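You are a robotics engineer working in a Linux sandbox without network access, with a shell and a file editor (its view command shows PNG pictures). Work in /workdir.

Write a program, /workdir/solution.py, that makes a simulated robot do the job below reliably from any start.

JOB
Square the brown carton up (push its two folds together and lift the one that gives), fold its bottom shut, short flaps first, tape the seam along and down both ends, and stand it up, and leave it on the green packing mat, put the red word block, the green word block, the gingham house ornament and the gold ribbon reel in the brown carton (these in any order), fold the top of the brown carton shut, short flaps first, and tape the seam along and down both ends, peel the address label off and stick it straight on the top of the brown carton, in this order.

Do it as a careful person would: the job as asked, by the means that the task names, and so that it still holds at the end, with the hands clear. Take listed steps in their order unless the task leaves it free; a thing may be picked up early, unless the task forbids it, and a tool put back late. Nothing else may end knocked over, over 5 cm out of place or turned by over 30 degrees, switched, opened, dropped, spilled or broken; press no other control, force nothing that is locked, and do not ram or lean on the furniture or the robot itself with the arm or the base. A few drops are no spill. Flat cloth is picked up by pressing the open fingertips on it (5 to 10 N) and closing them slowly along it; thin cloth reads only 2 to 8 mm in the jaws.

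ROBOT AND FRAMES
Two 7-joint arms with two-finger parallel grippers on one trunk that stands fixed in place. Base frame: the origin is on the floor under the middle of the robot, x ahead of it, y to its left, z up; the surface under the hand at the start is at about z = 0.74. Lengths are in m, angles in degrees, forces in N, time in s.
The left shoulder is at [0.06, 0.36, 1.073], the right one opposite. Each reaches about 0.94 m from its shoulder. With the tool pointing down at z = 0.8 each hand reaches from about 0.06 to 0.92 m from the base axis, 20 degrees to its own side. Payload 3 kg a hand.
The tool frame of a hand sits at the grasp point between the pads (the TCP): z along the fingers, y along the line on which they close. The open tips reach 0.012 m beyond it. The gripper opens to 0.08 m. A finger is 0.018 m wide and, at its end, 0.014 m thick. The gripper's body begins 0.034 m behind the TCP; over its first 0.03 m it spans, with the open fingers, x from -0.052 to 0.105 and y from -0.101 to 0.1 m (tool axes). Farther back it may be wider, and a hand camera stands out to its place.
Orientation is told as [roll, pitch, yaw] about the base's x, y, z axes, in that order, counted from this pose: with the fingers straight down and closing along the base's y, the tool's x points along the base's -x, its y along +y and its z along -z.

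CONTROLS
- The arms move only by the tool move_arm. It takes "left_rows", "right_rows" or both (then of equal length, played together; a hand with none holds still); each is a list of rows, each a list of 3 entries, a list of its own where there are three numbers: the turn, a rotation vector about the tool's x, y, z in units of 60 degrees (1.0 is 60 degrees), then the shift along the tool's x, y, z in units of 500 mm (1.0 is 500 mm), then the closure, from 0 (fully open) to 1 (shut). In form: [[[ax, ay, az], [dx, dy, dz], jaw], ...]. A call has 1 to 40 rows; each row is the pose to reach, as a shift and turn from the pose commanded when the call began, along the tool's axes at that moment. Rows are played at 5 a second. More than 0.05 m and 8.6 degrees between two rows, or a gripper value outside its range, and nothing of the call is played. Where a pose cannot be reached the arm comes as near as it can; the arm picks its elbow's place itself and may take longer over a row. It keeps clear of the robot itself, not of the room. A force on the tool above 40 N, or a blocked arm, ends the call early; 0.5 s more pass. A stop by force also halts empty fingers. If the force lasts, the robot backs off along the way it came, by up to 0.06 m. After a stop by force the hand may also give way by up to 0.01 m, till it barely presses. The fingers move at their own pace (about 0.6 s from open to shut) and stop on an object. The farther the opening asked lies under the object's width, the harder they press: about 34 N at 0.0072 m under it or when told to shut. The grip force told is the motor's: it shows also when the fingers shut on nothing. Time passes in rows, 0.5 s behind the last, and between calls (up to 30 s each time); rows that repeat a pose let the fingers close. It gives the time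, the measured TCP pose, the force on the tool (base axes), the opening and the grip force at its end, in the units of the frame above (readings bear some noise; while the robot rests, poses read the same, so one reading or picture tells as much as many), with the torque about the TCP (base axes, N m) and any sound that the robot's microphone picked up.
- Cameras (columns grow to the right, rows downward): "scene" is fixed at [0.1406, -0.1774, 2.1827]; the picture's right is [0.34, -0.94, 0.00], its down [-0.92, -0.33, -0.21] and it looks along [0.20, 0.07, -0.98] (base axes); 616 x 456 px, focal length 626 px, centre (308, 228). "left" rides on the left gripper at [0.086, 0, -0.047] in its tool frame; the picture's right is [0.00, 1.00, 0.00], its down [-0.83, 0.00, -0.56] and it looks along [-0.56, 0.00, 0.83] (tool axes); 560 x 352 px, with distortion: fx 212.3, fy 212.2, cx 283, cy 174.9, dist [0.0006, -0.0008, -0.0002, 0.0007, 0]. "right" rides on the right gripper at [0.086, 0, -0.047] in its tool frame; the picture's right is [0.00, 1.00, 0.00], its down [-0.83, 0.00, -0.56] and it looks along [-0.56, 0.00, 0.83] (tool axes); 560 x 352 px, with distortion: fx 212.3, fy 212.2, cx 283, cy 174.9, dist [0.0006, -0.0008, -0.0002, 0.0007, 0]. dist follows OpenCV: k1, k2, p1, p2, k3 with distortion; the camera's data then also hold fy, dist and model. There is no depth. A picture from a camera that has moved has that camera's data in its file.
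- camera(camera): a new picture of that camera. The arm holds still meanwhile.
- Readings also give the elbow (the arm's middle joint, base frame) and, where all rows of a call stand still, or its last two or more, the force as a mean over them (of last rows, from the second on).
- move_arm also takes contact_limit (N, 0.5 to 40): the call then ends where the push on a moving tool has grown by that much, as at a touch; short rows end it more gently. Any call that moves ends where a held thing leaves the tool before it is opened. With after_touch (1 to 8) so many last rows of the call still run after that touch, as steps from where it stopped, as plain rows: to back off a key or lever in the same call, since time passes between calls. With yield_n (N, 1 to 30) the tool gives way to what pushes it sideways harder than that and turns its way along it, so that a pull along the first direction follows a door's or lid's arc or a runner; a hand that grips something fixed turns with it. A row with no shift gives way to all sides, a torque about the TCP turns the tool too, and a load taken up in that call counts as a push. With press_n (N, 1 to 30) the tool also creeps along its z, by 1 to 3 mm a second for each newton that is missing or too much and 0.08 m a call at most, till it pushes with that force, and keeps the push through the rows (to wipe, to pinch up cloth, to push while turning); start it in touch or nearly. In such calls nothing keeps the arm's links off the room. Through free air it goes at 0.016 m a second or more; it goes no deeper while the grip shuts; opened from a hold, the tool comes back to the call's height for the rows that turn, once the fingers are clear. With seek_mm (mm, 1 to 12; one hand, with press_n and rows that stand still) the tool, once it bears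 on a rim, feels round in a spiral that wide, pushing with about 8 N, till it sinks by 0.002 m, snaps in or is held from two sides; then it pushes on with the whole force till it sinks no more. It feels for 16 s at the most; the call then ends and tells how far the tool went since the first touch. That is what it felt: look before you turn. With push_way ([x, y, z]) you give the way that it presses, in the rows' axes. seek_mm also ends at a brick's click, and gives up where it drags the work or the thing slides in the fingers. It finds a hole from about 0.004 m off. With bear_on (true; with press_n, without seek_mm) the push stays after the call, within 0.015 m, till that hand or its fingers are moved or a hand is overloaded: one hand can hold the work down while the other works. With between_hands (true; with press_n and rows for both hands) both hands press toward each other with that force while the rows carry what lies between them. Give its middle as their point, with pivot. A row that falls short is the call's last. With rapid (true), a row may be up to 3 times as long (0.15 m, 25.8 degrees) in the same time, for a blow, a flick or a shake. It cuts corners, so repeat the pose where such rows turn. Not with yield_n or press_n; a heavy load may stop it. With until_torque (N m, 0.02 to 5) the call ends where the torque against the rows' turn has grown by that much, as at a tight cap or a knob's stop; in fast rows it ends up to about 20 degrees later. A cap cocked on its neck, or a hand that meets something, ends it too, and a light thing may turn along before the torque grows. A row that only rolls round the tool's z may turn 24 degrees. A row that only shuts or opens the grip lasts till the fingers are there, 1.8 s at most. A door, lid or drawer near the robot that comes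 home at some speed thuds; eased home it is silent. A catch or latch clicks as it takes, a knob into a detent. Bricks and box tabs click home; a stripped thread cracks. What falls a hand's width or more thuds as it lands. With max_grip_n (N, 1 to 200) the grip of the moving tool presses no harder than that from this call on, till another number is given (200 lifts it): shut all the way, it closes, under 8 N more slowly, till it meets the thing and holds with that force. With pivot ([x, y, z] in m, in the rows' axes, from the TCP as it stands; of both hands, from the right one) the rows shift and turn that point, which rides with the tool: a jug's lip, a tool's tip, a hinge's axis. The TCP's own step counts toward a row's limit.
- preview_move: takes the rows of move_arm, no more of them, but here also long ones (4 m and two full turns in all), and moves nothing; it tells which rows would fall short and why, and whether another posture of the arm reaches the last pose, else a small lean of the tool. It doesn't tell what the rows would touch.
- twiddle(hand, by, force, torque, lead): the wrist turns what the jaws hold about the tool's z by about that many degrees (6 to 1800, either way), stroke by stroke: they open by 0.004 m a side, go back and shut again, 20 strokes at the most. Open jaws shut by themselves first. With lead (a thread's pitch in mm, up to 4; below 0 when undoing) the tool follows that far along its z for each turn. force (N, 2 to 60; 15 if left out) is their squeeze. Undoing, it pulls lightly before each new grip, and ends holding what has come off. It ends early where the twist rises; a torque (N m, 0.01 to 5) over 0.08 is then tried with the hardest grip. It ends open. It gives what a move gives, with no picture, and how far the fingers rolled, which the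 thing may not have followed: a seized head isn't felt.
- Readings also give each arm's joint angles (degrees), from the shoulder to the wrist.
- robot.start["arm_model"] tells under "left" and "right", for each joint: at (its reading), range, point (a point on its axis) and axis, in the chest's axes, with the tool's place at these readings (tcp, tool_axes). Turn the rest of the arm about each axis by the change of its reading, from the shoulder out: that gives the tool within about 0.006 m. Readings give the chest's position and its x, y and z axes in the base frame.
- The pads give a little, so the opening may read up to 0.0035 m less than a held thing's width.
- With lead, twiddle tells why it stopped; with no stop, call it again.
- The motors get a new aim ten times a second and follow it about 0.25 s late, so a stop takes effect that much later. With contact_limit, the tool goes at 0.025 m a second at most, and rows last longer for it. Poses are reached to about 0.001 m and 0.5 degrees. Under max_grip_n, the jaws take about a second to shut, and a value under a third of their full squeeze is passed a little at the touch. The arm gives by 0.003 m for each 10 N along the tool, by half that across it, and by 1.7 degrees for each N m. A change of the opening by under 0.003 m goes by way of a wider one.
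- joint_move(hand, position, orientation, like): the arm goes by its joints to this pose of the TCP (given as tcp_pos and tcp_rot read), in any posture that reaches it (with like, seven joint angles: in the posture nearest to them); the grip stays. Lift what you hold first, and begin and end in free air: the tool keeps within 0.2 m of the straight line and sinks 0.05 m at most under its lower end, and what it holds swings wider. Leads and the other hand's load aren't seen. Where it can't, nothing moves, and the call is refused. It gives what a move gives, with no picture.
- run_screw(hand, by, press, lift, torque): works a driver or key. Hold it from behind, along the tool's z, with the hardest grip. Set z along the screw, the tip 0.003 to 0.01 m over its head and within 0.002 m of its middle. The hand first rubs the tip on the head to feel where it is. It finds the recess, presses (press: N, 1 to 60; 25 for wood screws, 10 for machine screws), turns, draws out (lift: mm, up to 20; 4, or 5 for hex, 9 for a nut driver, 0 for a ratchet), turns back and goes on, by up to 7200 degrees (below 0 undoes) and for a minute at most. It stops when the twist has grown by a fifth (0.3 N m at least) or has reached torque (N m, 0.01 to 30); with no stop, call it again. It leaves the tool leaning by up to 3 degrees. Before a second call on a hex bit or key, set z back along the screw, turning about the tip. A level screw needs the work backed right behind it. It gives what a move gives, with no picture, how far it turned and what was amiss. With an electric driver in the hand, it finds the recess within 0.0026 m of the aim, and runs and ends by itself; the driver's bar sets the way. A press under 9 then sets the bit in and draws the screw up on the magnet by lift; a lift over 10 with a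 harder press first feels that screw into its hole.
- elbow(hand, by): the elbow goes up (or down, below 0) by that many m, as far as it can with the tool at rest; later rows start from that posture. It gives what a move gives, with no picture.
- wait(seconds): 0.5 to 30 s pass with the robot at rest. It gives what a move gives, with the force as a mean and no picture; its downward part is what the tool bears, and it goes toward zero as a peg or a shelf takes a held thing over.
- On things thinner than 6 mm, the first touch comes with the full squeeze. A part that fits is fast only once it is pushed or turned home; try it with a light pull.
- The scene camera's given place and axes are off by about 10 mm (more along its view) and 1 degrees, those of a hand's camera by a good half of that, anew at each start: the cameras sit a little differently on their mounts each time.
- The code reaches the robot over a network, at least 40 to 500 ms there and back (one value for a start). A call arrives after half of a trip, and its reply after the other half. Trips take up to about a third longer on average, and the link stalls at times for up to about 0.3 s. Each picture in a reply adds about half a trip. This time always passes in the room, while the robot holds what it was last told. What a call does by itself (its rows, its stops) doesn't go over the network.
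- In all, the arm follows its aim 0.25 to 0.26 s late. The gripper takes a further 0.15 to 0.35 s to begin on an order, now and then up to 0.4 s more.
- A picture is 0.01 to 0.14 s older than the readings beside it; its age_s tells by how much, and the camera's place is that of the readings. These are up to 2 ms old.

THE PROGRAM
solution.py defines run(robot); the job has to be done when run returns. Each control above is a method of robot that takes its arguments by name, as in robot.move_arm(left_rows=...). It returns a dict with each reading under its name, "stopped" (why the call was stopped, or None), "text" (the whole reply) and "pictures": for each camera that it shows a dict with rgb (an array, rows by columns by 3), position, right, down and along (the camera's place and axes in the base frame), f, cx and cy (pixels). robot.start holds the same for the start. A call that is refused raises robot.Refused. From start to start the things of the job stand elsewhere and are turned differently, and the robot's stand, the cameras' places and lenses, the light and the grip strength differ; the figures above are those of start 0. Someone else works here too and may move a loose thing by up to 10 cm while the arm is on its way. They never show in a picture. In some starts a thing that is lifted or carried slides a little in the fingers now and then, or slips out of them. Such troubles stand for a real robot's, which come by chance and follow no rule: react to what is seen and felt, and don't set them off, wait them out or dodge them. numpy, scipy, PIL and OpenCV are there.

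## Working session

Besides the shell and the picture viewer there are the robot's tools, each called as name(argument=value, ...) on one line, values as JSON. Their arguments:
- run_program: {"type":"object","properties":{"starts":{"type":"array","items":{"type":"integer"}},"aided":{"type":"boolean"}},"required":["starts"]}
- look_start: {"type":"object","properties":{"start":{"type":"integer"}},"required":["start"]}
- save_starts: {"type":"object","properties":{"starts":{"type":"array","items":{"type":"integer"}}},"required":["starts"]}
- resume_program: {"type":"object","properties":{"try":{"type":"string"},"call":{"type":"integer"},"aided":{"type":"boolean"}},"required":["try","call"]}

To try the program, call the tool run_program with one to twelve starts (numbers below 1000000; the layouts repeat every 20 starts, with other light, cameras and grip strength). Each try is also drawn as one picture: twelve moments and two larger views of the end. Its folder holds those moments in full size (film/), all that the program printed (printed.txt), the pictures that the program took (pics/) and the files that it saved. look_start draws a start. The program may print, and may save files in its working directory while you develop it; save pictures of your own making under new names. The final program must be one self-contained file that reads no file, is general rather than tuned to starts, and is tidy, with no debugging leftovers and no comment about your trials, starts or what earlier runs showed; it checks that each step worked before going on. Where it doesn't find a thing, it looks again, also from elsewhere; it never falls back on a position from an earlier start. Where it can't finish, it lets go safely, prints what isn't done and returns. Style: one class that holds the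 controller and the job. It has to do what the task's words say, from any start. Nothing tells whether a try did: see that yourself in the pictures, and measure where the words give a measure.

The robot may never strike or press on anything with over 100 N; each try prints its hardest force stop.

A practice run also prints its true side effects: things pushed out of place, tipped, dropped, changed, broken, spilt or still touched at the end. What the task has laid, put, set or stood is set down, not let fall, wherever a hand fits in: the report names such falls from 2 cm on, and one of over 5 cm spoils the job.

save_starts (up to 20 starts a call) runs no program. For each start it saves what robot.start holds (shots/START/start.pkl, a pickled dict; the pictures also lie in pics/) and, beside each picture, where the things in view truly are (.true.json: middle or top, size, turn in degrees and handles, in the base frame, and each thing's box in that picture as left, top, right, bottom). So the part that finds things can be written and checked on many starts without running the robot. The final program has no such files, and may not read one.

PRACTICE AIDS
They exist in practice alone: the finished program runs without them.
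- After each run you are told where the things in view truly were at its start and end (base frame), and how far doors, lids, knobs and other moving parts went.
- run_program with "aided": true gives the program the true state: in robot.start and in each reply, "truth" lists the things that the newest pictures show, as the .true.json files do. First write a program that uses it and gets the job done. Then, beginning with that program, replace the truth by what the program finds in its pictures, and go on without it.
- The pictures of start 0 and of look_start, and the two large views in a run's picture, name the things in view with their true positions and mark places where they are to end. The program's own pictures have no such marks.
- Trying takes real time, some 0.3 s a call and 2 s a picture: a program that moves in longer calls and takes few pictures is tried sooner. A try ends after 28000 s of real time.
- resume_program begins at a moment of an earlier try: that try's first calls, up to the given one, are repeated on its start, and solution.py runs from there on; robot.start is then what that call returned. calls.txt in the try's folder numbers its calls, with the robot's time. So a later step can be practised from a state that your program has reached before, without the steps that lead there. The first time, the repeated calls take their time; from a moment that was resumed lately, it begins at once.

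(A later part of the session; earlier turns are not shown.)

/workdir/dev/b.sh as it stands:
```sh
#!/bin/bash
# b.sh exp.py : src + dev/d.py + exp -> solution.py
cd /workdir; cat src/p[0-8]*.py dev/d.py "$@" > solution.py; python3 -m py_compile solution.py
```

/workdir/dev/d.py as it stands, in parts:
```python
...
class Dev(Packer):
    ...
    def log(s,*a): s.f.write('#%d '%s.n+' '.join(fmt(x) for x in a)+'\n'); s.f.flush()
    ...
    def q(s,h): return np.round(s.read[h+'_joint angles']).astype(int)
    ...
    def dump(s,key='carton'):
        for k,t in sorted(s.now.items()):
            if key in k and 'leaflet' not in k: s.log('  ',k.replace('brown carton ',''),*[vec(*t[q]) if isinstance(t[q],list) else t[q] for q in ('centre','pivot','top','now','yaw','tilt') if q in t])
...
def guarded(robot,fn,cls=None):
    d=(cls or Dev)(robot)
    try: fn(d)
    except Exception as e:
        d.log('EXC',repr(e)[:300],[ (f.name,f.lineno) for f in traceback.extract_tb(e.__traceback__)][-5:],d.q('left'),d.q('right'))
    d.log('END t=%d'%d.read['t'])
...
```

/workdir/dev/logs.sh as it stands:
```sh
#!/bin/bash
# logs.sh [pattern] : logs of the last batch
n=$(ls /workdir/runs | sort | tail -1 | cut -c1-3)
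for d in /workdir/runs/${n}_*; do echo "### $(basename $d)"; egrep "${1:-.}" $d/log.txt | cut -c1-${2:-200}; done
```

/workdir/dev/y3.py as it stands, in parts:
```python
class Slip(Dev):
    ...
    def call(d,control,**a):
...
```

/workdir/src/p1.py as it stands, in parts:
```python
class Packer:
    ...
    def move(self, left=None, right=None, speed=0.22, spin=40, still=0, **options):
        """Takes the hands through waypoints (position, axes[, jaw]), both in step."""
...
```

View /workdir/view/a.png

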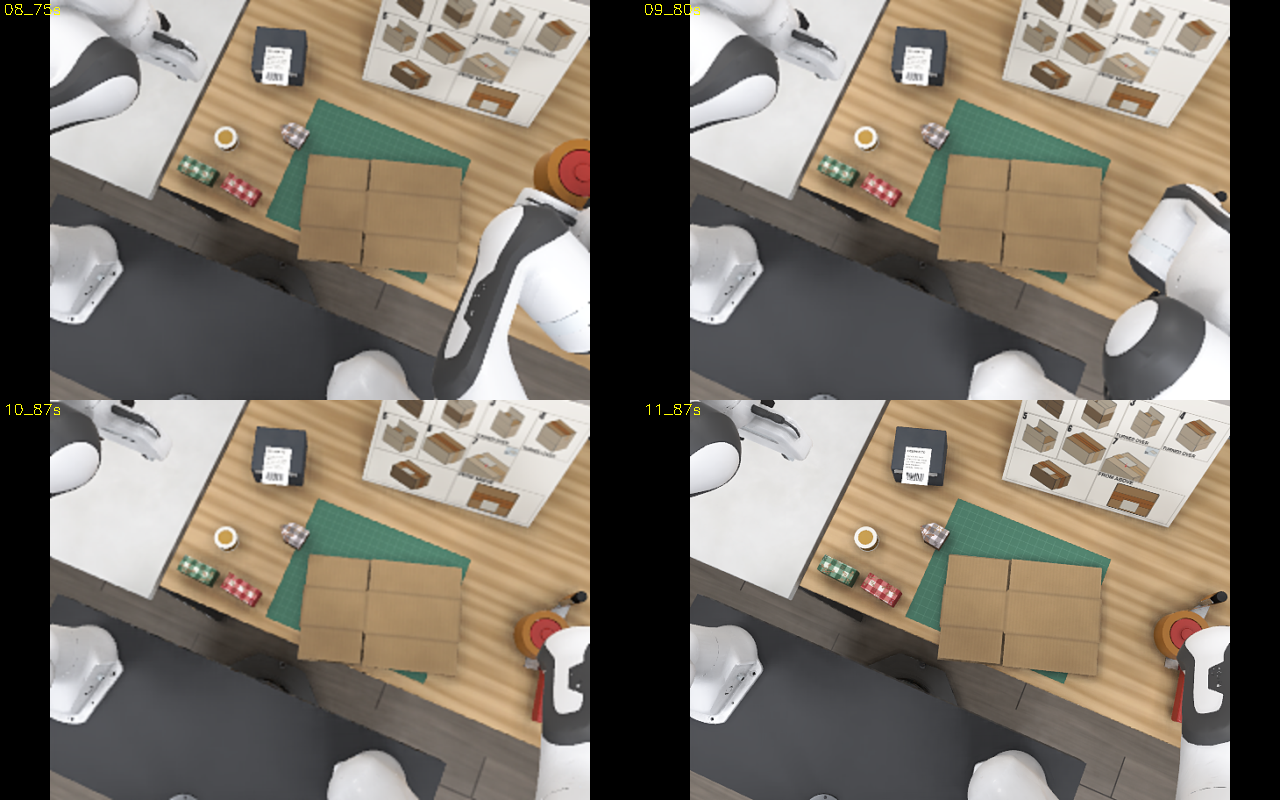

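```bash
cd /workdir; cat > dev/y4.py <<'E'
def job(d):
    d.call('wait',seconds=4); p,R=d.aim['right']; d.log(d.q('right'),d.read['right_grip_width'],d.jaw)
    d.jaw['right']=1.0
    r=d.move(right=(p-0.29*Z,R),speed=0.15); d.log(r['text'][-700:]); d.dump('gun')
def run(robot): guarded(robot,job,Dev)
E
dev/b.sh dev/y4.py
```

```text
(no output)
```

resume_program(try="062_start61", call=33, aided=true)

```text
start 61: the program ran to its end; ended at 84 s after 2 calls; force stops 0; side effects: none; picture: runs/064_start61/film.png
truly, at the start (base frame, m): brown carton middle [0.397, -0.161, 0.742], turned -73.0 degrees; green packing mat top [0.466, -0.185, 0.74], turned -90.0 degrees; red word block middle [0.34, 0.088, 0.758], turned -98.0 degrees; brown carton inside top [0.354, -0.174, 0.818], turned -73.0 degrees; green word block middle [0.342, 0.201, 0.758], turned 87.0 degrees; gingham house ornament middle [0.513, 0.035, 0.751], turned -8.0 degrees; gold ribbon reel middle [0.44, 0.174, 0.754], turned -46.0 degrees; address label middle [0.633, 0.122, 0.815], turned -73.0 degrees; label feeder middle [0.669, 0.134, 0.777], turned -73.0 degrees; brown carton back top flap middle [0.526, -0.278, 0.751], turned to 0.0 degrees (shut 90.0, open 0.0); brown carton back wall middle [0.441, -0.304, 0.751], turned to 178.0 degrees (shut 90.0, open 0.0); brown carton front top flap middle [0.482, -0.134, 0.742], turned to 0.0 degrees (shut 90.0, open 0.0); brown carton left top flap middle [0.468, -0.102, 0.748], turned to 0.0 degrees (shut 90.0, open 0.0); brown carton left wall middle [0.386, -0.127, 0.748], turned to 2.0 degrees (shut 90.0, open 0.0); brown carton back bottom flap middle [0.356, -0.33, 0.751], turned to 0.0 degrees (shut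 90.0, open 0.0); brown carton front bottom flap middle [0.312, -0.187, 0.742], turned to 0.0 degrees (shut 90.0, open 0.0)
truly, at the end (base frame, m): brown carton middle [0.397, -0.161, 0.742], turned -73.0 degrees; green packing mat top [0.466, -0.185, 0.74], turned -90.0 degrees; red word block middle [0.34, 0.088, 0.758], turned -98.0 degrees; brown carton inside top [0.354, -0.174, 0.818], turned -73.0 degrees; green word block middle [0.342, 0.201, 0.758], turned 87.0 degrees; gingham house ornament middle [0.513, 0.035, 0.751], turned -8.0 degrees; gold ribbon reel middle [0.44, 0.174, 0.754], turned -46.0 degrees; address label middle [0.633, 0.122, 0.815], turned -73.0 degrees; red tape gun middle [0.5, -0.568, 0.769], turned 7.0 degrees; brown carton right wall middle [0.451, -0.338, 0.744], turned to 2.0 degrees (shut 90.0, open 0.0); brown carton back bottom flap middle [0.356, -0.33, 0.751], turned to 0.0 degrees (shut 90.0, open 0.0); brown carton back wall middle [0.441, -0.304, 0.751], turned to 178.0 degrees (shut 90.0, open 0.0); brown carton right top flap middle [0.532, -0.312, 0.744], turned to -0.0 degrees (shut 90.0, open 0.0); brown carton back top flap middle [0.526, -0.278, 0.751], turned to 0.0 degrees (shut 90.0, open 0.0); red t-shirt middle [0.427, -0.862, 0.762], its own corners (two of the hem, then the upper outer ends) [[0.483, -0.817, 0.756], [0.48, -0.849, 0.741], [0.423, -0.834, 0.741], [0.48, -0.966, 0.741]], the middle of its top edge [0.392, -0.878, 0.744], 23% lying open; green t-shirt middle [0.671, -0.877, 0.762], its own corners (two of the hem, then the upper outer ends) [[0.615, -0.923, 0.756], [0.618, -0.891, 0.741], [0.674, -0.906, 0.741], [0.617, -0.774, 0.741]], the middle of its top edge [0.706, -0.861, 0.744], 23%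 lying open
truly, parts that move: brown carton back top flap turns from 90 (shut) to 0 (open) degrees: 0 at the start, 0 to 0 on the way, 0 at the end; brown carton back wall turns from 90 (shut) to 0 (open) degrees: 178 at the start, 178 to 178 on the way, 178 at the end; brown carton front top flap turns from 90 (shut) to 0 (open) degrees: 0 at the start, 0 to 0 on the way, 0 at the end; brown carton left top flap turns from 90 (shut) to 0 (open) degrees: 0 at the start, 0 to 0 on the way, 0 at the end; brown carton left wall turns from 90 (shut) to 0 (open) degrees: 2 at the start, 2 to 2 on the way, 2 at the end; brown carton back bottom flap turns from 90 (shut) to 0 (open) degrees: 0 at the start, 0 to 0 on the way, 0 at the end; brown carton front bottom flap turns from 90 (shut) to 0 (open) degrees: 0 at the start, 0 to 0 on the way, 0 at the end; brown carton left bottom flap turns from 90 (shut) to 0 (open) degrees: 0 at the start, 0 to 0 on the way, 0 at the end
```

```bash
cd /workdir; dev/logs.sh . 200
```

```text
### 064_start61
#1 [-29,-28,0,148,9,45,-27] 0.022 {'left': 0.0, 'right': 1.0}
#2 eft_contact_force: [0.7, 0.1, -0.6]
left_ft_torque: [-0.01, 0.0, -0.04]
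left_grip_width: 0.0799
left_grip_force: 0.0
left_joint angles: [17.5, -24.5, 0.3, 142.5, 0.2, 62.0, 17.4]
left_elbow: [0.0066, 0.3773, 1.3964]
right_tcp_pos: [0.4495, -0.5625, 0.8091]
right_tcp_rot: [-0.2, -17.1, -7.1]
right_contact_force: [0.0, -0.9, -0.3]
right_ft_torque: [0.01, 0.03, 0.01]
right_grip_width: 0.0
right_grip_force: 34.7
right_joint angles: [-28.2, 17.1, 10.7, 146.4, 81.4, 0.0, -92.6]
right_elbow: [0.2172, -0.4264, 1.3522]
right joints allow a turn about the tool's z of: [210.0, -250.0]
chest position: [0.0002, -0.0003, 1.0729]
chest axes: [[1.0, 0.0, -0.0002], [0.0, 1.0, 0.0002], [0.0002, -0.0002, 1.0]]
#2    red tape gun [0.5,-0.568,0.769] 7.000 0
#2 END t=84
```

```bash
cd /workdir; wc -l src/*.py dev/d.py; cat src/p0*.py src/p1*.py
```

```text
  254 src/p0.py
  147 src/p1.py
  286 src/p2.py
  151 src/p3.py
  141 src/p4.py
  142 src/p5.py
  121 src/p6.py
   90 src/p7.py
   81 src/p8.py
    4 src/p9.py
  151 dev/d.py
 1568 total
"""Set up a flat carton, pack it, tape it shut and label it, with two arms."""
import itertools

import cv2
import numpy as np
from scipy import ndimage, optimize
from scipy.spatial.transform import Rotation

X, Y, Z = np.eye(3)
HANDS = ('left', 'right')
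SIDE = {'left': -1, 'right': 1}
DOWN = np.diag([-1.0, 1.0, -1.0])
TABLE = 0.74

# The hand camera's place in the tool frame, and the axes (right, down, along)
# of the part of its picture that the fingers leave free.
LENS = np.array([0.086, 0.0, -0.047])
LENS_AXES = np.array([[0, 1, 0], [-0.914, 0, -0.407], [-0.407, 0, 0.914]]).T

# The carton: half its length and width over the walls, and its parts.
HALF_L, HALF_W = 0.1125, 0.078
FLAP, BOARD = 0.074, 0.003
LONG_HINGE, SHORT_HINGE = 0.051, 0.047
FLAT_L, FLAT_W, SLOT = 0.37, 0.248, 0.15
FLOOR = TABLE + 0.0075
LYING, UPENDED, UPRIGHT = TABLE + 0.078, TABLE + 0.126, TABLE + 0.0525  # heights of its centre
OPEN_END, SHUT_END = 0.125, 0.0525  # from its centre to an end
LONG, SHORT = True, False

# Where the hands squeeze its end walls: across and up from their middles, and the hands' pitch and tilts.
PLAIN_HOLD = (0, 0.033, 0, (15, 15))
ROLL_HOLDS = ((-0.028, 0.05, -25, (38, 38)), (0.05, 0.025, 62, (38, 36)), (0.025, 0.053, 60, (38, 27)))

MAT = [(-0.16, -0.2), (0.16, -0.2), (0.16, 0.2), (-0.16, 0.2)]
HOUSE = [(-0.034, -0.025), (0.01, -0.025), (0.034, 0), (0.01, 0.025), (-0.034, 0.025)]
LABEL = [(-0.045, -0.03), (0.045, -0.03), (0.045, 0.03), (-0.045, 0.03)]
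LABEL_HEIGHT = TABLE + 0.075

# The tape gun, in its own frame: the origin on the handle, x toward the nose, y toward the roll.
ROLLER = np.array([0.236, -0.0305, 0.0])
GUN_GRIP, GUN_TILT, GUN_HEIGHT = 0.0525, 17, TABLE + 0.029

# Joint angles from which the arms can roll the carton away from the robot or toward it.
ROLL_POSTURES = {90: {'left': [8, 15, 27, 137, 79, 26, -129], 'right': [4, 7, -6, 146, 60, 48, -140]},
                 -90: {'left': [12, 30, 15, 105, 50, 85, -66], 'right': [-3, 28, 0, 106, 33, 103, -86]}}

# The right arm's joint angles for taping, with its elbow out of the left hand's way.
TAPING_POSTURE = [-28, 33, 46, 92, 48, 95, 35]

# The things to pack: length, width and height.
ITEMS = {
    'red word block': (0.085, 0.04, 0.036),
    'green word block': (0.085, 0.04, 0.036),
    'gingham house ornament': (0.068, 0.05, 0.022),
    'gold ribbon reel': (0.054, 0.054, 0.028),
}

# Where each goes in the carton, in this order. The hand has little room in there, and comes
# with its camera away from the robot (0) or toward it (180). Seen from that side: along, across,
# height over the floor, the thing's roll and yaw, and the hand's pitch.
SLOTS = {
    'red word block': (180, -0.027, 0.003, 0.013, -18, 0, 28),
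    'green word block': (0, -0.022, 0.003, 0.014, -10, 14, 24),
    'gingham house ornament': (0, 0.003, 0.003, 0.04, 0, 0, 16),
    'gold ribbon reel': (0, 0.0, 0.003, 0.062, 0, 0, 8),
}

# Each thing as rounded boxes in its own frame:
# x, y, half length, half width, radius, height.
SHAPES = {name: [(0, 0, a / 2, b / 2, 0, c)] for name, (a, b, c) in ITEMS.items()}
SHAPES['gold ribbon reel'] = [(0, 0, 0, 0, 0.027, 0.028)]
SHAPES['label feeder'] = [(0.038, 0, 0.059, 0.06, 0, 0.075), (0, 0, 0.045, 0.03, 0, 0.076)]
SHAPES['tape gun'] = [(0.005, 0, 0.06, 0.012, 0, 0.045), (0.155, -0.02, 0.095, 0.027, 0, 0.058),
                      (0.12, 0.026, 0, 0, 0.052, 0.058)]
SHAPES['open carton'] = [(0, 0, HALF_L + 0.055, HALF_W, 0, 0.153), (0, 0, HALF_L, HALF_W + 0.055, 0, 0.157)]

# Points on the outside of a hand, in the tool frame, without the fingers.
HAND_HULL = np.array(
    [(x, y, z) for x, z in ((-0.025, -0.036), (0.025, -0.036), (-0.025, -0.1)) for y in np.linspace(-0.102, 0.102, 9)]
    + [(x, y, z) for x, z in ((-0.052, -0.04), (-0.052, -0.08), (0.05, -0.06), (0.075, -0.045),
                              (0.103, -0.035), (0.113, -0.06)) for y in (-0.02, 0.02)])


class Trouble(Exception):
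    """A step did not work and the job cannot go on."""


def vec(*parts):
    return np.array(parts, float)


def unit(v):
    return np.asarray(v, float) / np.linalg.norm(v)


def cos(deg):
    return np.cos(np.radians(deg))


def sin(deg):
    return np.sin(np.radians(deg))


def heading(deg):
    return vec(cos(deg), sin(deg), 0)


def bearing(v):
    return np.degrees(np.arctan2(v[1], v[0]))


def wrap(deg, period=360):
    return (deg + period / 2) % period - period / 2


def level(p, z=0.0):
    return vec(p[0], p[1], z)


def turn(axis, deg):
    return Rotation.from_rotvec(unit(axis) * np.radians(deg)).as_matrix()


def axes(z, x):
    """The tool's axes with the fingers along z and the camera's side toward x."""
    z = unit(z)
    x = unit(x - z * (x @ z))
    return np.column_stack([x, np.cross(z, x), z])


def leaning(inward, tilt, camera=-1):
    """The hand leans back from `inward`; its camera is outside (-1) or inside (1)."""
    return axes(inward * sin(tilt) - Z * cos(tilt), camera * inward)


def tip_edge(R, toward):
    """From the TCP to the edge of the fingertips that lies farthest `toward`."""
    return R @ vec(0.009 * np.clip(8 * (R[:, 0] @ toward), -1, 1), 0, 0.012)


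def view_pose(eye, target, right):
    """The tool's pose at which its camera looks from `eye` at `target`."""
    along = unit(target - eye)
    right = unit(right - along * (right @ along))
    camera = np.column_stack([right, np.cross(along, right), along])
    R = Rotation.from_matrix(camera @ LENS_AXES.T).as_matrix()
    return eye - R @ LENS, R


def hand_points(p, R, jaw):
    gap = 0.04 * (1 - jaw)
    fingers = [(x, side * (gap + y), z) for x in (-0.009, 0.009) for side in (-1, 1)
               for y, z in ((0, 0.012), (0.014, 0.012), (0.02, -0.01), (0.026, -0.03))]
    return p + np.vstack([HAND_HULL, fingers]) @ R.T


def clearance(points, things):
    """The least distance of the points (last axis but one) from the things."""
    least = np.full(points.shape[:-1], 1.0)
    for name, (place, yaw) in things.items():
        a, b = (points - place) @ heading(yaw), (points - place) @ heading(yaw + 90)
        for x, y, half_x, half_y, radius, height in SHAPES[name]:
            dx, dy = abs(a - x) - half_x, abs(b - y) - half_y
            aside = np.hypot(np.maximum(dx, 0), np.maximum(dy, 0)) + np.minimum(np.maximum(dx, dy), 0)
            least = np.minimum(least, np.maximum(aside - radius, points[..., 2] - TABLE - height))
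    return least.min(axis=-1)


def ramp(value, low, high):
    return np.clip((value - low) / (high - low), 0, 1)


def blur(image, sigma):
    return cv2.GaussianBlur(image, (0, 0), sigma)


def box(x0, x1, y0, y1):
    return [(x0, y0), (x1, y0), (x1, y1), (x0, y1)]


def ring(radius, x=0.0, y=0.0):
    return [(x + radius * cos(a), y + radius * sin(a)) for a in range(0, 360, 15)]


def along_rims(polygons, spacing):
    """Points spread along the sides of closed polygons, and the sides' direction at each."""
    starts = polygons.reshape(-1, 3)
    sides = np.roll(polygons, -1, axis=-2).reshape(-1, 3) - starts
    lengths = np.linalg.norm(sides, axis=1)
    counts = np.maximum(np.round(lengths / spacing), 1).astype(int)
    side = np.repeat(np.arange(len(sides)), counts)
    share = (np.arange(len(side)) - (np.cumsum(counts) - counts)[side] + 0.5) / counts[side]
    return starts[side] + sides[side] * share[:, None], (sides / lengths[:, None])[side]


def project(view, points):
    """The picture's columns and rows of the points."""
    local = (points - view['eye']).astype(np.float32) @ view['axes'].astype(np.float32)
    depth = np.maximum(local[..., 2], 0.01)
    return view['cx'] + view['f'] * local[..., 0] / depth, view['cy'] + view['fy'] * local[..., 1] / depth


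def sample(view, cue, points, sigma=0.0):
    """One of a view's maps at the points; 0 outside the picture."""
    if (cue, sigma) not in view:
        view[cue, sigma] = blur(view[cue], sigma) if sigma else view[cue]
    columns, rows = (np.atleast_2d(part).astype(np.float32) for part in project(view, points))
    return cv2.remap(view[cue, sigma], columns, rows, cv2.INTER_LINEAR).reshape(points.shape[:-1])


def unhidden(eye, points, faces):
    """Which points none of the rectangular faces hides from the eye."""
    corner, a, b = faces[:, 0], faces[:, 1] - faces[:, 0], faces[:, 3] - faces[:, 0]
    normal = np.cross(a, b)
    bases = np.linalg.inv(np.stack([a, b, normal / np.linalg.norm(normal, axis=1, keepdims=True)], axis=1))
    near, far = (eye - corner)[:, None] @ bases, (points - corner[:, None]) @ bases
    behind = (near[..., 2] * far[..., 2] < 0) & (abs(far[..., 2]) > 0.004)
    spots = near + (far - near) * near[..., 2:] / (near[..., 2:] - far[..., 2:] + 1e-12)
    return ~(behind & (abs(spots[..., :2] - 0.5) < 0.505).all(axis=2)).any(axis=0)


def reframed(view, source, target):
    """The view as it would be if the camera had moved along with a pose from `source` to `target`."""
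    T = target[1] @ source[1].T
    return {**view, 'eye': target[0] + T @ (view['eye'] - source[0]), 'axes': T @ view['axes']}


# A probe is (cue, points, weights): it scores the weighted sum of that map of a view at the points.

def area(cue, points, weight):
    return [(cue, points, np.full(len(points), weight / max(len(points), 1)))]


def contrast(cue, points, outward, gap, weight):
    return area(cue, points - gap * outward, weight) + area(cue, points + gap * outward, -weight)


def edges(view, points, ways, weight):
    (u0, v0), (u1, v1) = project(view, points), project(view, points + 0.002 * ways)
    angle = 2 * np.arctan2(u1 - u0, v0 - v1)
    weight /= max(len(points), 1)
    return [('edge cos', points, weight * np.cos(angle)), ('edge sin', points, weight * np.sin(angle))]


def outline(view, place, yaw, shape, top, spacing, foot=None):
    """Points on a prism's outline, its direction there and the way out of it.

    Given a `foot`, the sides that face the camera count as part of the prism.
    """
    points, ways = along_rims(np.array([level(p, top) for p in shape]) @ turn(Z, yaw).T + level(place), spacing)
    outward = np.cross(ways, Z)
    if foot is not None:
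        points[((view['eye'] - points) * outward).sum(axis=1) > 0, 2] = foot
    return points, ways, outward
class Packer:
    """The controller of the two arms, and the job."""

    def __init__(self, robot):
        self.robot = robot
        self.read = dict(robot.start)
        self.aim = {hand: self.pose(hand) for hand in HANDS}
        self.jaw = {hand: 0.0 for hand in HANDS}
        self.sounds = ''
        self.mount = {hand: np.zeros(6) for hand in HANDS}
        self.things = {}
        self.mat = self.gun_home = self.gun_weight = self.carried = None
        # The carton: its centre, the way of its length (from the left hand to the right), the angles by
        # which the flaps of the working end are folded in, and the distance of the other end.
        self.centre = self.u = None
        self.flaps = {(long, hand): 0 for long in (LONG, SHORT) for hand in HANDS}
        self.depth = OPEN_END

    # ------------------------------------------------------------ controller

    def call(self, control, **args):
        reply = getattr(self.robot, control)(**args)
        self.read.update(reply)
        self.sounds += ' '.join(line for line in reply['text'].split('\n') if 'heard' in line)
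        return reply

    def pose(self, hand):
        R = Rotation.from_euler('xyz', self.read[hand + '_tcp_rot'], degrees=True).as_matrix()
        return vec(*self.read[hand + '_tcp_pos']), R @ DOWN

    def force(self, hand):
        """The mean force on the tool over the still rows that ended the last call."""
        return vec(*self.read[hand + '_mean force'])

    def move(self, left=None, right=None, speed=0.22, spin=40, still=0, **options):
        """Takes the hands through waypoints (position, axes[, jaw]), both in step."""
        paths = {hand: [path] if isinstance(path, tuple) else list(path)
                 for hand, path in zip(HANDS, (left, right)) if path is not None}
        rows = {hand: [] for hand in paths}
        last = {hand: (*self.aim[hand], self.jaw[hand]) for hand in paths}
        for points in zip(*paths.values()):
            goal = {hand: (*point, last[hand][2])[:3] for hand, point in zip(paths, points)}
            twist = {h: Rotation.from_matrix(last[h][1].T @ goal[h][1]).as_rotvec() for h in paths}
            seconds = max(max(np.linalg.norm(goal[h][0] - last[h][0]) / speed,
                              np.degrees(np.linalg.norm(twist[h])) / spin) for h in paths)
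            count = max(1, int(np.ceil(5 * seconds - 1e-6)))
            for hand in paths:
                (p, R, _), (q, _, jaw) = last[hand], goal[hand]
                rows[hand] += [(p + (q - p) * k, R @ Rotation.from_rotvec(twist[hand] * k).as_matrix(), jaw)
                               for k in np.arange(1, count + 1) / count]
            last = goal
        for hand in paths:
            rows[hand] += rows[hand][-1:] * still
        total = len(rows[hand])
        for part in np.array_split(np.arange(total), -(-total // 40)):
            reply = self.play({hand: [rows[hand][i] for i in part] for hand in paths}, options)
            if reply['stopped']:
                break
        return reply

    def play(self, rows, options):
        args = {}
        for hand, poses in rows.items():
            p0, R0 = self.aim[hand]
            args[hand + '_rows'] = [
                [(Rotation.from_matrix(R0.T @ R).as_rotvec(degrees=True) / 60).tolist(),
                 (R0.T @ (p - p0) / 0.5).tolist(), float(jaw)] for p, R, jaw in poses]
        reply = self.call('move_arm', **args, **options)
        short = 'out of reach' in reply['text']
        for hand, poses in rows.items():
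            self.aim[hand], self.jaw[hand] = poses[-1][:2], poses[-1][2]
            if reply['stopped'] or short or 'press_n' in options:
                p, R = self.pose(hand)
                give = R.T @ vec(*reply[hand + '_contact_force']) * vec(0.00015, 0.00015, 0.0003)
                self.aim[hand] = p - R @ give, R
        if short:
            raise Trouble('a pose is out of reach')
        if reply['stopped'] and 'contact_limit' not in options:
            raise Trouble('a move was stopped: ' + reply['stopped'])
        return reply

    def move_one(self, hand, path, **options):
        return self.move(**{hand: path}, **options)

    def move_both(self, place, steps, **options):
        """Takes each hand through place(hand, *step) for all steps."""
        return self.move(*([place(hand, *step) for step in steps] for hand in HANDS), **options)

    def shifted(self, hand, by):
        p, R = self.aim[hand]
        return p + by, R

    def grip(self, hand, jaw, **options):
        self.move_one(hand, (*self.aim[hand], jaw), still=2, **options)
        return self.read[hand + '_grip_width']

    def swing(self, hand, pose, like=None):
        """Goes through free air by the joints, into the posture nearest to `like`."""
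        p, R = pose[:2]
        rpy = Rotation.from_matrix(R @ DOWN).as_euler('xyz', degrees=True)
        if like is None:
            azimuth = bearing(p - 0.21 * R[:, 2] - vec(0.06, -0.36 * SIDE[hand], 0))
            yaw = wrap(bearing(-R[:, 0]) - 50 * SIDE[hand]) + 50 * SIDE[hand]
            like = [SIDE[hand] * azimuth, 15, 0, 125, 0, 50, SIDE[hand] * (azimuth - yaw)]
        try:
            reply = self.call('joint_move', hand=hand, position=p.tolist(), orientation=rpy.tolist(),
                              like=[float(q) for q in like])
        except self.robot.Refused as refusal:
            raise Trouble('the %s arm cannot get there: %s' % (hand, refusal))
        self.aim[hand] = self.pose(hand) if reply['stopped'] else (p, R)
        if reply['stopped']:
            raise Trouble('a move was stopped: ' + reply['stopped'])

    def free_height(self):
        """The height at which a hand passes over all that is on the table."""
        return (TABLE + 0.05 if self.centre is None else self.centre[2]) + 0.185

    def rise(self, *hands):
        """Lifts the hands to the free height, draws each to its own side and opens the empty ones."""
        paths = {}
        for hand in hands:
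            p, R = self.aim[hand]
            p = level(p, max(p[2], self.free_height()))
            paths[hand] = [(p, R), (p - SIDE[hand] * 0.05 * Y, R, float(self.jaw[hand] == 1))]
        self.move(**paths)

    def hover(self, place, step, postures=None):
        """Swings both hands to over place(hand, *step), well apart, and takes them there."""
        goal = {hand: place(hand, *step) for hand in HANDS}
        over = {hand: (level(p, max(p[2], self.free_height())), R, jaw) for hand, (p, R, jaw) in goal.items()}
        for hand in sorted(HANDS, key=lambda h: SIDE[h] * (goal[h][0] - self.aim[h][0])[1]):
            p, R, _ = over[hand]
            self.swing(hand, (p - SIDE[hand] * 0.06 * Y, R), postures and postures[hand])
        self.move(**{hand: [over[hand], goal[hand]] for hand in HANDS})

    def lower(self, place, steps):
        """Takes both hands down beside the carton, feeling for anything in the way."""
        if self.move_both(place, steps, contact_limit=9)['stopped']:
            raise Trouble('something is in the way of the hands')

    def rest_pose(self, hand):
        return vec(0.45, self.mat[1] + (0.42 if hand == 'left' else -0.36), 1.08), DOWN

    def park(self, hand):
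        if np.linalg.norm(self.aim[hand][0] - self.rest_pose(hand)[0]) > 0.01:
            self.swing(hand, self.rest_pose(hand))
```

```bash
cd /workdir; cat src/p2*.py
```

```text
    # ---------------------------------------------------------------- seeing

    def picture(self, hand):
        """A view of a hand's camera: its place and maps of the cues by which things are found."""
        shot = self.call('camera', camera=hand)['pictures'][hand]
        lens = np.array([[shot['f'], 0, shot['cx']], [0, shot['fy'], shot['cy']], [0, 0, 1]])
        rgb = cv2.undistort(shot['rgb'], lens, vec(*shot['dist']))
        log = np.log(blur(rgb.astype(np.float32), 0.6) + 6)
        red, yellow, light = log[..., 0] - log[..., 1], log[..., 1] - log[..., 2], log[..., 1]
        wood = (abs(red - 0.25) < 0.2) & (abs(yellow - 0.34) < 0.16)
        if wood.any():
            red, yellow, light = (part - np.median(part[wood]) for part in (red, yellow, light))
        across, down = (cv2.Sobel(log, cv2.CV_32F, k, 1 - k) / 8 for k in (1, 0))
        xx, yy, xy = ((a * b).sum(axis=2) for a, b in ((across, across), (down, down), (across, down)))
        pale = ramp(yellow, -0.06, -0.18)
        maps = {
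            'green': ramp(red, -0.12, -0.5) * ramp(yellow - red, -0.02, 0.12),
            'red': ramp(red, 0.08, 0.55) * ramp(yellow, 0.02, -0.12),
            'pale': pale * ramp(red, -0.55, -0.35),
            'foreign': np.maximum(pale, ramp(red, -0.12, -0.4)),
            'white': pale * ramp(light, -0.15, 0.3) * ramp(red, -0.5, -0.35) * ramp(red, 0.15, 0),
            'dark': ramp(light, -0.2, -0.8),
            'bright': ramp(light, -1.1, 0.5),
            'busy': ramp(np.sqrt(np.maximum(blur(light ** 2, 3) - blur(light, 3) ** 2, 0)), 0.08, 0.2),
            'edge cos': (xx - yy) / (xx + yy + 0.004),
            'edge sin': 2 * xy / (xx + yy + 0.004),
        }
        rows, columns = np.indices(light.shape)
        aside = abs(columns - shot['cx'])
        fingers = (rows > 228) & (aside > 45) & (aside < 130 + rows - 228) | (rows > 325)
        view = {cue: np.where(fingers & (self.jaw[hand] == 0), 0, image).astype(np.float32)
                for cue, image in {**maps, 'seen': 1}.items()}
        view.update({key: shot[key] for key in ('f', 'fy', 'cx', 'cy')}, hand=hand,
                    given=(vec(*shot['position']), np.column_stack([shot[k] for k in ('right', 'down', 'along')])))
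        return self.mounted(view, self.mount[hand])

    @staticmethod
    def mounted(view, error):
        """The view with its camera's given place corrected by a shift and a turn."""
        eye, camera = view['given']
        view.update(eye=eye + camera @ error[:3], axes=camera @ Rotation.from_rotvec(error[3:]).as_matrix())
        return view

    @staticmethod
    def rate(views, model, place, yaw, step, shifts=np.zeros((1, 3))):
        """How well the model matches the views, for each shift of its place."""
        total, count = np.zeros((2, len(shifts)))
        for view in views:
            seen = sample(view, 'seen', level(place, TABLE + 0.04) + shifts, 12) ** 4
            count += seen
            sigma = round(max(0.6, 0.55 * step * view['f'] / np.linalg.norm(view['eye'] - level(place, TABLE))), 1)
            for cue, points, weights in model(view, place, yaw, max(step, 0.002)):
                if len(points):
                    total += seen * (sample(view, cue, points + shifts[:, None], sigma) @ weights)
        return total / np.maximum(count, 1)

    def fit(self, views, model, place, yaw, reach, swing, radius, step=0.006):
        """Searches place and yaw, from coarse to fine; returns them with the score of the match."""
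        while True:
            count, notch = int(np.ceil(reach / step)), np.degrees(step / radius)
            shifts = np.array([(x, y, 0) for x in range(-count, count + 1) for y in range(-count, count + 1)]) * step
            yaws = yaw + notch * np.arange(-np.ceil(swing / notch), np.ceil(swing / notch) + 1)
            scores = np.array([self.rate(views, model, place, angle, step, shifts) for angle in yaws])
            k, j = np.unravel_index(scores.argmax(), scores.shape)
            place, yaw = place + shifts[j], wrap(yaws[k])
            if step < 0.0008:
                return place, yaw, scores[k, j]
            reach, swing, step = 1.3 * step, min(swing, 1.3 * notch), step / 3

    @staticmethod
    def mat_model(view, place, yaw, gap):
        points, _, outward = outline(view, place, yaw, MAT, TABLE, 0.02)
        return contrast('green', points, outward, gap, 1)

    @staticmethod
    def flat_model(view, place, yaw, gap):
        shape = box(-FLAT_L / 2, FLAT_L / 2, -FLAT_W / 2, FLAT_W / 2)
        points, ways, outward = outline(view, place, yaw, shape, TABLE + 0.007, 0.02)
        u, v = heading(yaw), heading(yaw + 90)
        slots = level(place + u * (SLOT - FLAT_L / 2), TABLE + 0.01) + np.outer(np.r_[-12:-5, 6:13] * 0.0097, v)
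        return (edges(view, points, ways, 1) + contrast('foreign', points, outward, gap, -0.5)
                + area('foreign', points - 0.03 * outward, -1) + edges(view, slots, v, 0.3)
                + area('dark', slots, 0.4) + area('dark', np.vstack([slots + 0.012 * u, slots - 0.012 * u]), -0.4))

    @staticmethod
    def item_model(name):
        length, width, height = ITEMS[name]
        shape = (ring(0.027) if 'reel' in name else HOUSE if 'house' in name
                 else box(-length / 2, length / 2, -width / 2, width / 2))

        def model(view, place, yaw, gap):
            top = TABLE + height
            points, ways, outward = outline(view, place, yaw, shape, top, 0.006, TABLE if 'block' in name else None)
            inner = outline(view, place, yaw, np.array(shape) * 0.5, top, 0.008)[0]
            probes = edges(view, points, ways, 0.5)
            if 'block' in name:
                colour, other = ('red', 'green') if 'red' in name else ('green', 'red')
                light, dark = (level(place, top) + 0.0125 * np.array(squares) @ turn(Z, yaw).T for squares in (
                    [(x, 0, 0) for x in (-2, 0, 2)], [(x, y, 0) for x in (-3, -1, 1, 3) for y in (-1, 1)]))
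                return (probes + contrast(colour, points, outward, gap, 0.8) + area(colour, dark, 0.5)
                        + area(colour, light, -0.5) + area(other, dark, -1.5)
                        + area('bright', light, 1.5) + area('bright', dark, -1.5))
            probes += contrast('pale', points, outward, gap, 1)
            if 'reel' in name:
                return probes + area('white', points - 0.0045 * outward, 0.7) + area('foreign', inner, -1)
            return (probes + area('red', inner, -1.5) + area('green', inner, -1)
                    + area('busy', inner, 0.5) + area('pale', inner, 0.4))
        return model

    @staticmethod
    def gun_model(view, place, yaw, gap):
        probes = []
        for shape, top, foot in ((box(-0.048, 0.073, -0.01, 0.01), 0.042, TABLE + 0.016),
                                 (ring(0.036, 0.13, 0.026), 0.054, None)):
            points, _, outward = outline(view, place, yaw, shape, TABLE + top, 0.006, foot)
            probes += contrast('red', points, outward, gap, 0.5)
        return probes

    @staticmethod
    def label_model(view, place, yaw, gap):
        """The label on its feeder; the yaw runs from its free end to the feeder."""
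        points, ways, outward = outline(view, place, yaw, LABEL, LABEL_HEIGHT, 0.006)
        feeder = outline(view, place, yaw, box(0, 0.085, -0.045, 0.045), LABEL_HEIGHT, 0.015)[0][:-6]
        return contrast('white', points, outward, gap, 1) + edges(view, points, ways, 0.4) + area('dark', feeder, 0.5)

    def carton_faces(self, flaps):
        """The corners of the carton's walls and flaps, in its own frame, its working end up."""
        faces = []
        for (long, hand), angle in flaps.items():
            inward, along = -SIDE[hand] * (Y if long else X), (X if long else Y)
            half, out, hinge = (HALF_L, HALF_W, LONG_HINGE) if long else (HALF_W, HALF_L, SHORT_HINGE)
            foot, middle = (Z * z - inward * (out - BOARD / 2) for z in (-self.depth, hinge))
            tip = middle + FLAP * (Z * cos(angle) + inward * sin(angle))
            for a, b, reach in ((foot, middle, half - 0.001), (middle, tip, half - (0.003 if long else 0.006))):
                faces.append([a - along * reach, a + along * reach, b + along * reach, b - along * reach])
        if self.depth == SHUT_END:
            faces.append([(x, y, -self.depth) for x, y in box(-HALF_L, HALF_L, -HALF_W, HALF_W)])
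        return np.array(faces) @ turn(X, -90 if self.centre[2] == LYING else 0).T + Z * self.centre[2]

    def carton_model(self, flaps):
        shape = self.carton_faces(flaps)

        def model(view, place, yaw, gap):
            faces = shape @ turn(Z, yaw).T + level(place)
            points, ways = along_rims(faces, 0.01)
            inner = along_rims(0.8 * faces + 0.2 * faces.mean(axis=1, keepdims=True), 0.02)[0]
            free = unhidden(view['eye'], points, faces)
            inner = inner[unhidden(view['eye'], inner, faces)]
            return edges(view, points[free], ways[free], free.sum() / 250) + area('foreign', inner, -0.7)
        return model

    def calibrate(self, views, middle, yaw):
        """Finds how the cameras really sit, from the mat's rim where the flat carton leaves it free."""
        rim, _, outward = outline(None, np.zeros(3), 0, MAT, TABLE, 0.004)
        local = abs((self.mat + rim - middle) @ turn(Z, yaw))
        free = (local[:, 0] > FLAT_L / 2 + 0.015) | (local[:, 1] > FLAT_W / 2 + 0.015)
        steps = np.arange(-0.016, 0.0161, 0.0005)
        marks = []
        for view in views:
            strips = (self.mat + rim)[:, None] + steps[:, None] * outward[:, None]
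            green = sample(view, 'green', strips)
            good = (free & (green[:, :6].min(axis=1) > 0.6) & (green[:, -6:].max(axis=1) < 0.2)
                    & (sample(view, 'seen', strips).min(axis=1) > 0.99) & (abs(np.diff(green)).sum(axis=1) < 1.3))
            found = self.mat + rim + outward * (steps[0] + 0.0005 * (green.sum(axis=1, keepdims=True) - 0.5))
            marks.append((view, (found[good] - view['eye']) @ view['axes'], good))

        def misses(x):
            parts = [x[:12] * np.tile([0.1] * 3 + [0.05] * 3, 2)]
            for view, rays, good in marks:
                self.mounted(view, x[:6] if view['hand'] == 'left' else x[6:12])
                rays = rays @ view['axes'].T
                spots = view['eye'] + rays * (TABLE - view['eye'][2]) / rays[:, 2:]
                off = (spots - level(x[12:14])) @ turn(Z, np.degrees(x[14])) - rim[good]
                parts.append((off * outward[good]).sum(axis=1) - x[15])
            return np.concatenate(parts)

        x = np.r_[self.mount['left'], self.mount['right'], self.mat[:2], 0, 0]
        for scale in (0.003, 0.0005):
            x = optimize.least_squares(misses, x, loss='cauchy', f_scale=scale, x_scale=0.01).x
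        self.mount, self.mat = {'left': x[:6], 'right': x[6:12]}, level(x[12:14])
        return np.median(abs(misses(x)))


    def look(self, hand, eye, target):
        self.swing(hand, view_pose(eye, target, Y))
        return self.picture(hand)

    def survey(self):
        """Looks over the table with both hands, calibrates their cameras and finds all things."""
        def around(hand, yaw, x, y, z):
            out = -SIDE[hand] * Y
            return view_pose(self.mat + X * x + out * y + Z * (TABLE + z),
                             self.mat + X * 0.02 + out * (y - 0.11) + Z * TABLE, heading(90 + SIDE[hand] * yaw))

        for hand, y in zip(HANDS, (0.09, -0.37)):
            self.swing(hand, view_pose(vec(0.42, y, 1.2), vec(0.51, 0.85 * y - 0.02, TABLE), Y))
        views = [self.picture(hand) for hand in HANDS]
        self.mat, _, score = self.fit(views, self.mat_model, vec(0.52, -0.16, 0), 0, 0.16, 0, 0.2, 0.01)
        if score < 0.08:
            raise Trouble('the packing mat is not seen')
        flat = self.fit(views, self.flat_model, self.mat, 0, 0.18, 180, 0.2, 0.01)[:2]
        for step in ((70, -0.02, 0.27, 0.36), (0, -0.12, 0.19, 0.34), (-70, 0.04, 0.2, 0.38)):
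            self.move_both(around, [step])
            views += [self.picture(hand) for hand in HANDS]
        if min(self.calibrate(views, *flat) for _ in range(2)) > 0.001:
            raise Trouble('the views of the packing mat do not agree')
        for hand in HANDS:
            self.park(hand)
        self.find('tape gun', self.mat + vec(-0.04, -0.34, 0), views[1::6])
        for name in ('label feeder', *ITEMS):
            self.find(name, self.mat + vec(0.1, 0.32, 0), views[0::2])

    def match(self, name, views, near, reach):
        """Notes where a thing is near a place, if the views show it there; tells whether they do."""
        least = {'tape gun': 0.45, 'label feeder': 0.95}.get(name, 1.1)
        if name == 'tape gun':
            place, yaw, score = self.fit(views, self.gun_model, near, 0, reach, 70, 0.12)
        elif name == 'label feeder':
            place, yaw, score = self.fit(views, self.label_model, near, 0, reach, 70, 0.05)
        else:
            swing = 0 if 'reel' in name else 180 if 'house' in name else 90
            place, yaw, score = self.fit(views, self.item_model(name), near, 0, reach, swing, 0.04)
        if score > least:
            self.things[name] = place, yaw
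        return score > least

    def find(self, name, near, views=()):
        """Finds a thing in the given views, else from over `near`, else from places around it."""
        if views and self.match(name, views, near, 0.26):
            return
        hand = 'right' if name == 'tape gun' else 'left'
        for x, y in ((0, 0), (-0.1, 0.06), (0.1, -0.06), (-0.1, -0.14), (0.1, 0.1), (0, -0.3)):
            target = level(near + vec(x + 0.07 * (hand == 'right'), -y * SIDE[hand], 0), TABLE)
            eye = vec(np.clip(target[0] - 0.03, 0.33, 0.55), target[1], max(TABLE + 0.32, self.free_height() + 0.06))
            if self.match(name, [self.look(hand, eye, target)], level(target), 0.2):
                return
        raise Trouble('the %s is not seen' % name)

    def follow(self, name, hand, pose):
        """Looks once more from where the hand is, and moves a pose along with the thing."""
        place, yaw = self.things[name]
        if self.match(name, [self.picture(hand)], place, 0.12):
            twist = 0 if 'reel' in name else wrap(self.things[name][1] - yaw, 180)
            if np.linalg.norm(self.things[name][0] - place) < 0.012 and abs(twist) < 8:
                T = turn(Z, twist)
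                return (self.things[name][0] + T @ (pose[0] - place), T @ pose[1], *pose[2:])
        raise Trouble('the %s is not where it was' % name)

    def look_at(self, target, attempt=0):
        """Views of a place from the free hands; each further attempt is from elsewhere."""
        back, aside, up = ((0.12, 0.17, 0.25), (0.02, 0.2, 0.3), (0.16, 0.14, 0.32))[attempt]
        return [self.look(hand, target + vec(-back, -SIDE[hand] * aside, up), target)
                for hand in HANDS if self.jaw[hand] < 1]

    def find_flat(self):
        for attempt in range(3):
            views = self.look_at(level(self.mat, TABLE + 0.08), attempt)
            middle, yaw, score = self.fit(views, self.flat_model, self.mat, 0, 0.2, 180, 0.2, 0.01)
            if score > 0.75:
                return middle, yaw
        raise Trouble('the flat carton is not seen')

    def fit_carton(self, views, reach, swing, spans):
        """The carton's place, yaw and flap angles that match the views best, and their score."""
        flaps = dict(self.flaps)
        place, yaw, score = self.fit(views, self.carton_model(flaps), level(self.centre), bearing(self.u),
                                     reach, swing, 0.13)
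        for step in (0.004, 0.002):
            for flap in flaps:
                angles = self.flaps[flap] + np.arange(-spans[flap[0]], spans[flap[0]] + 1, step * 750)
                angles = angles[(angles > -70) & (angles < 105)]
                flaps[flap] = max(angles, key=lambda angle: self.rate(
                    views, self.carton_model({**flaps, flap: angle}), place, yaw, step)[0])
            place, yaw, score = self.fit(views, self.carton_model(flaps), place, yaw, 2 * step, 400 * step, 0.13, step)
        return score, place, yaw, flaps

    def find_carton(self, long=9, short=9):
        """Finds the carton, with its long and short flaps within these angles of where they should be."""
        for attempt in range(3):
            views = self.look_at(self.centre + 0.05 * Z, attempt)
            score, place, yaw, flaps = max((self.fit_carton(views, reach, swing, {LONG: long, SHORT: short})
                                            for reach, swing in ((0.012, 5), (0.12, 25))), key=lambda fit: fit[0])
            if score > 0.25:
                self.centre, self.u, self.flaps = level(place, self.centre[2]), heading(yaw), flaps
                return views
        raise Trouble('the carton is not seen as it should be')
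```

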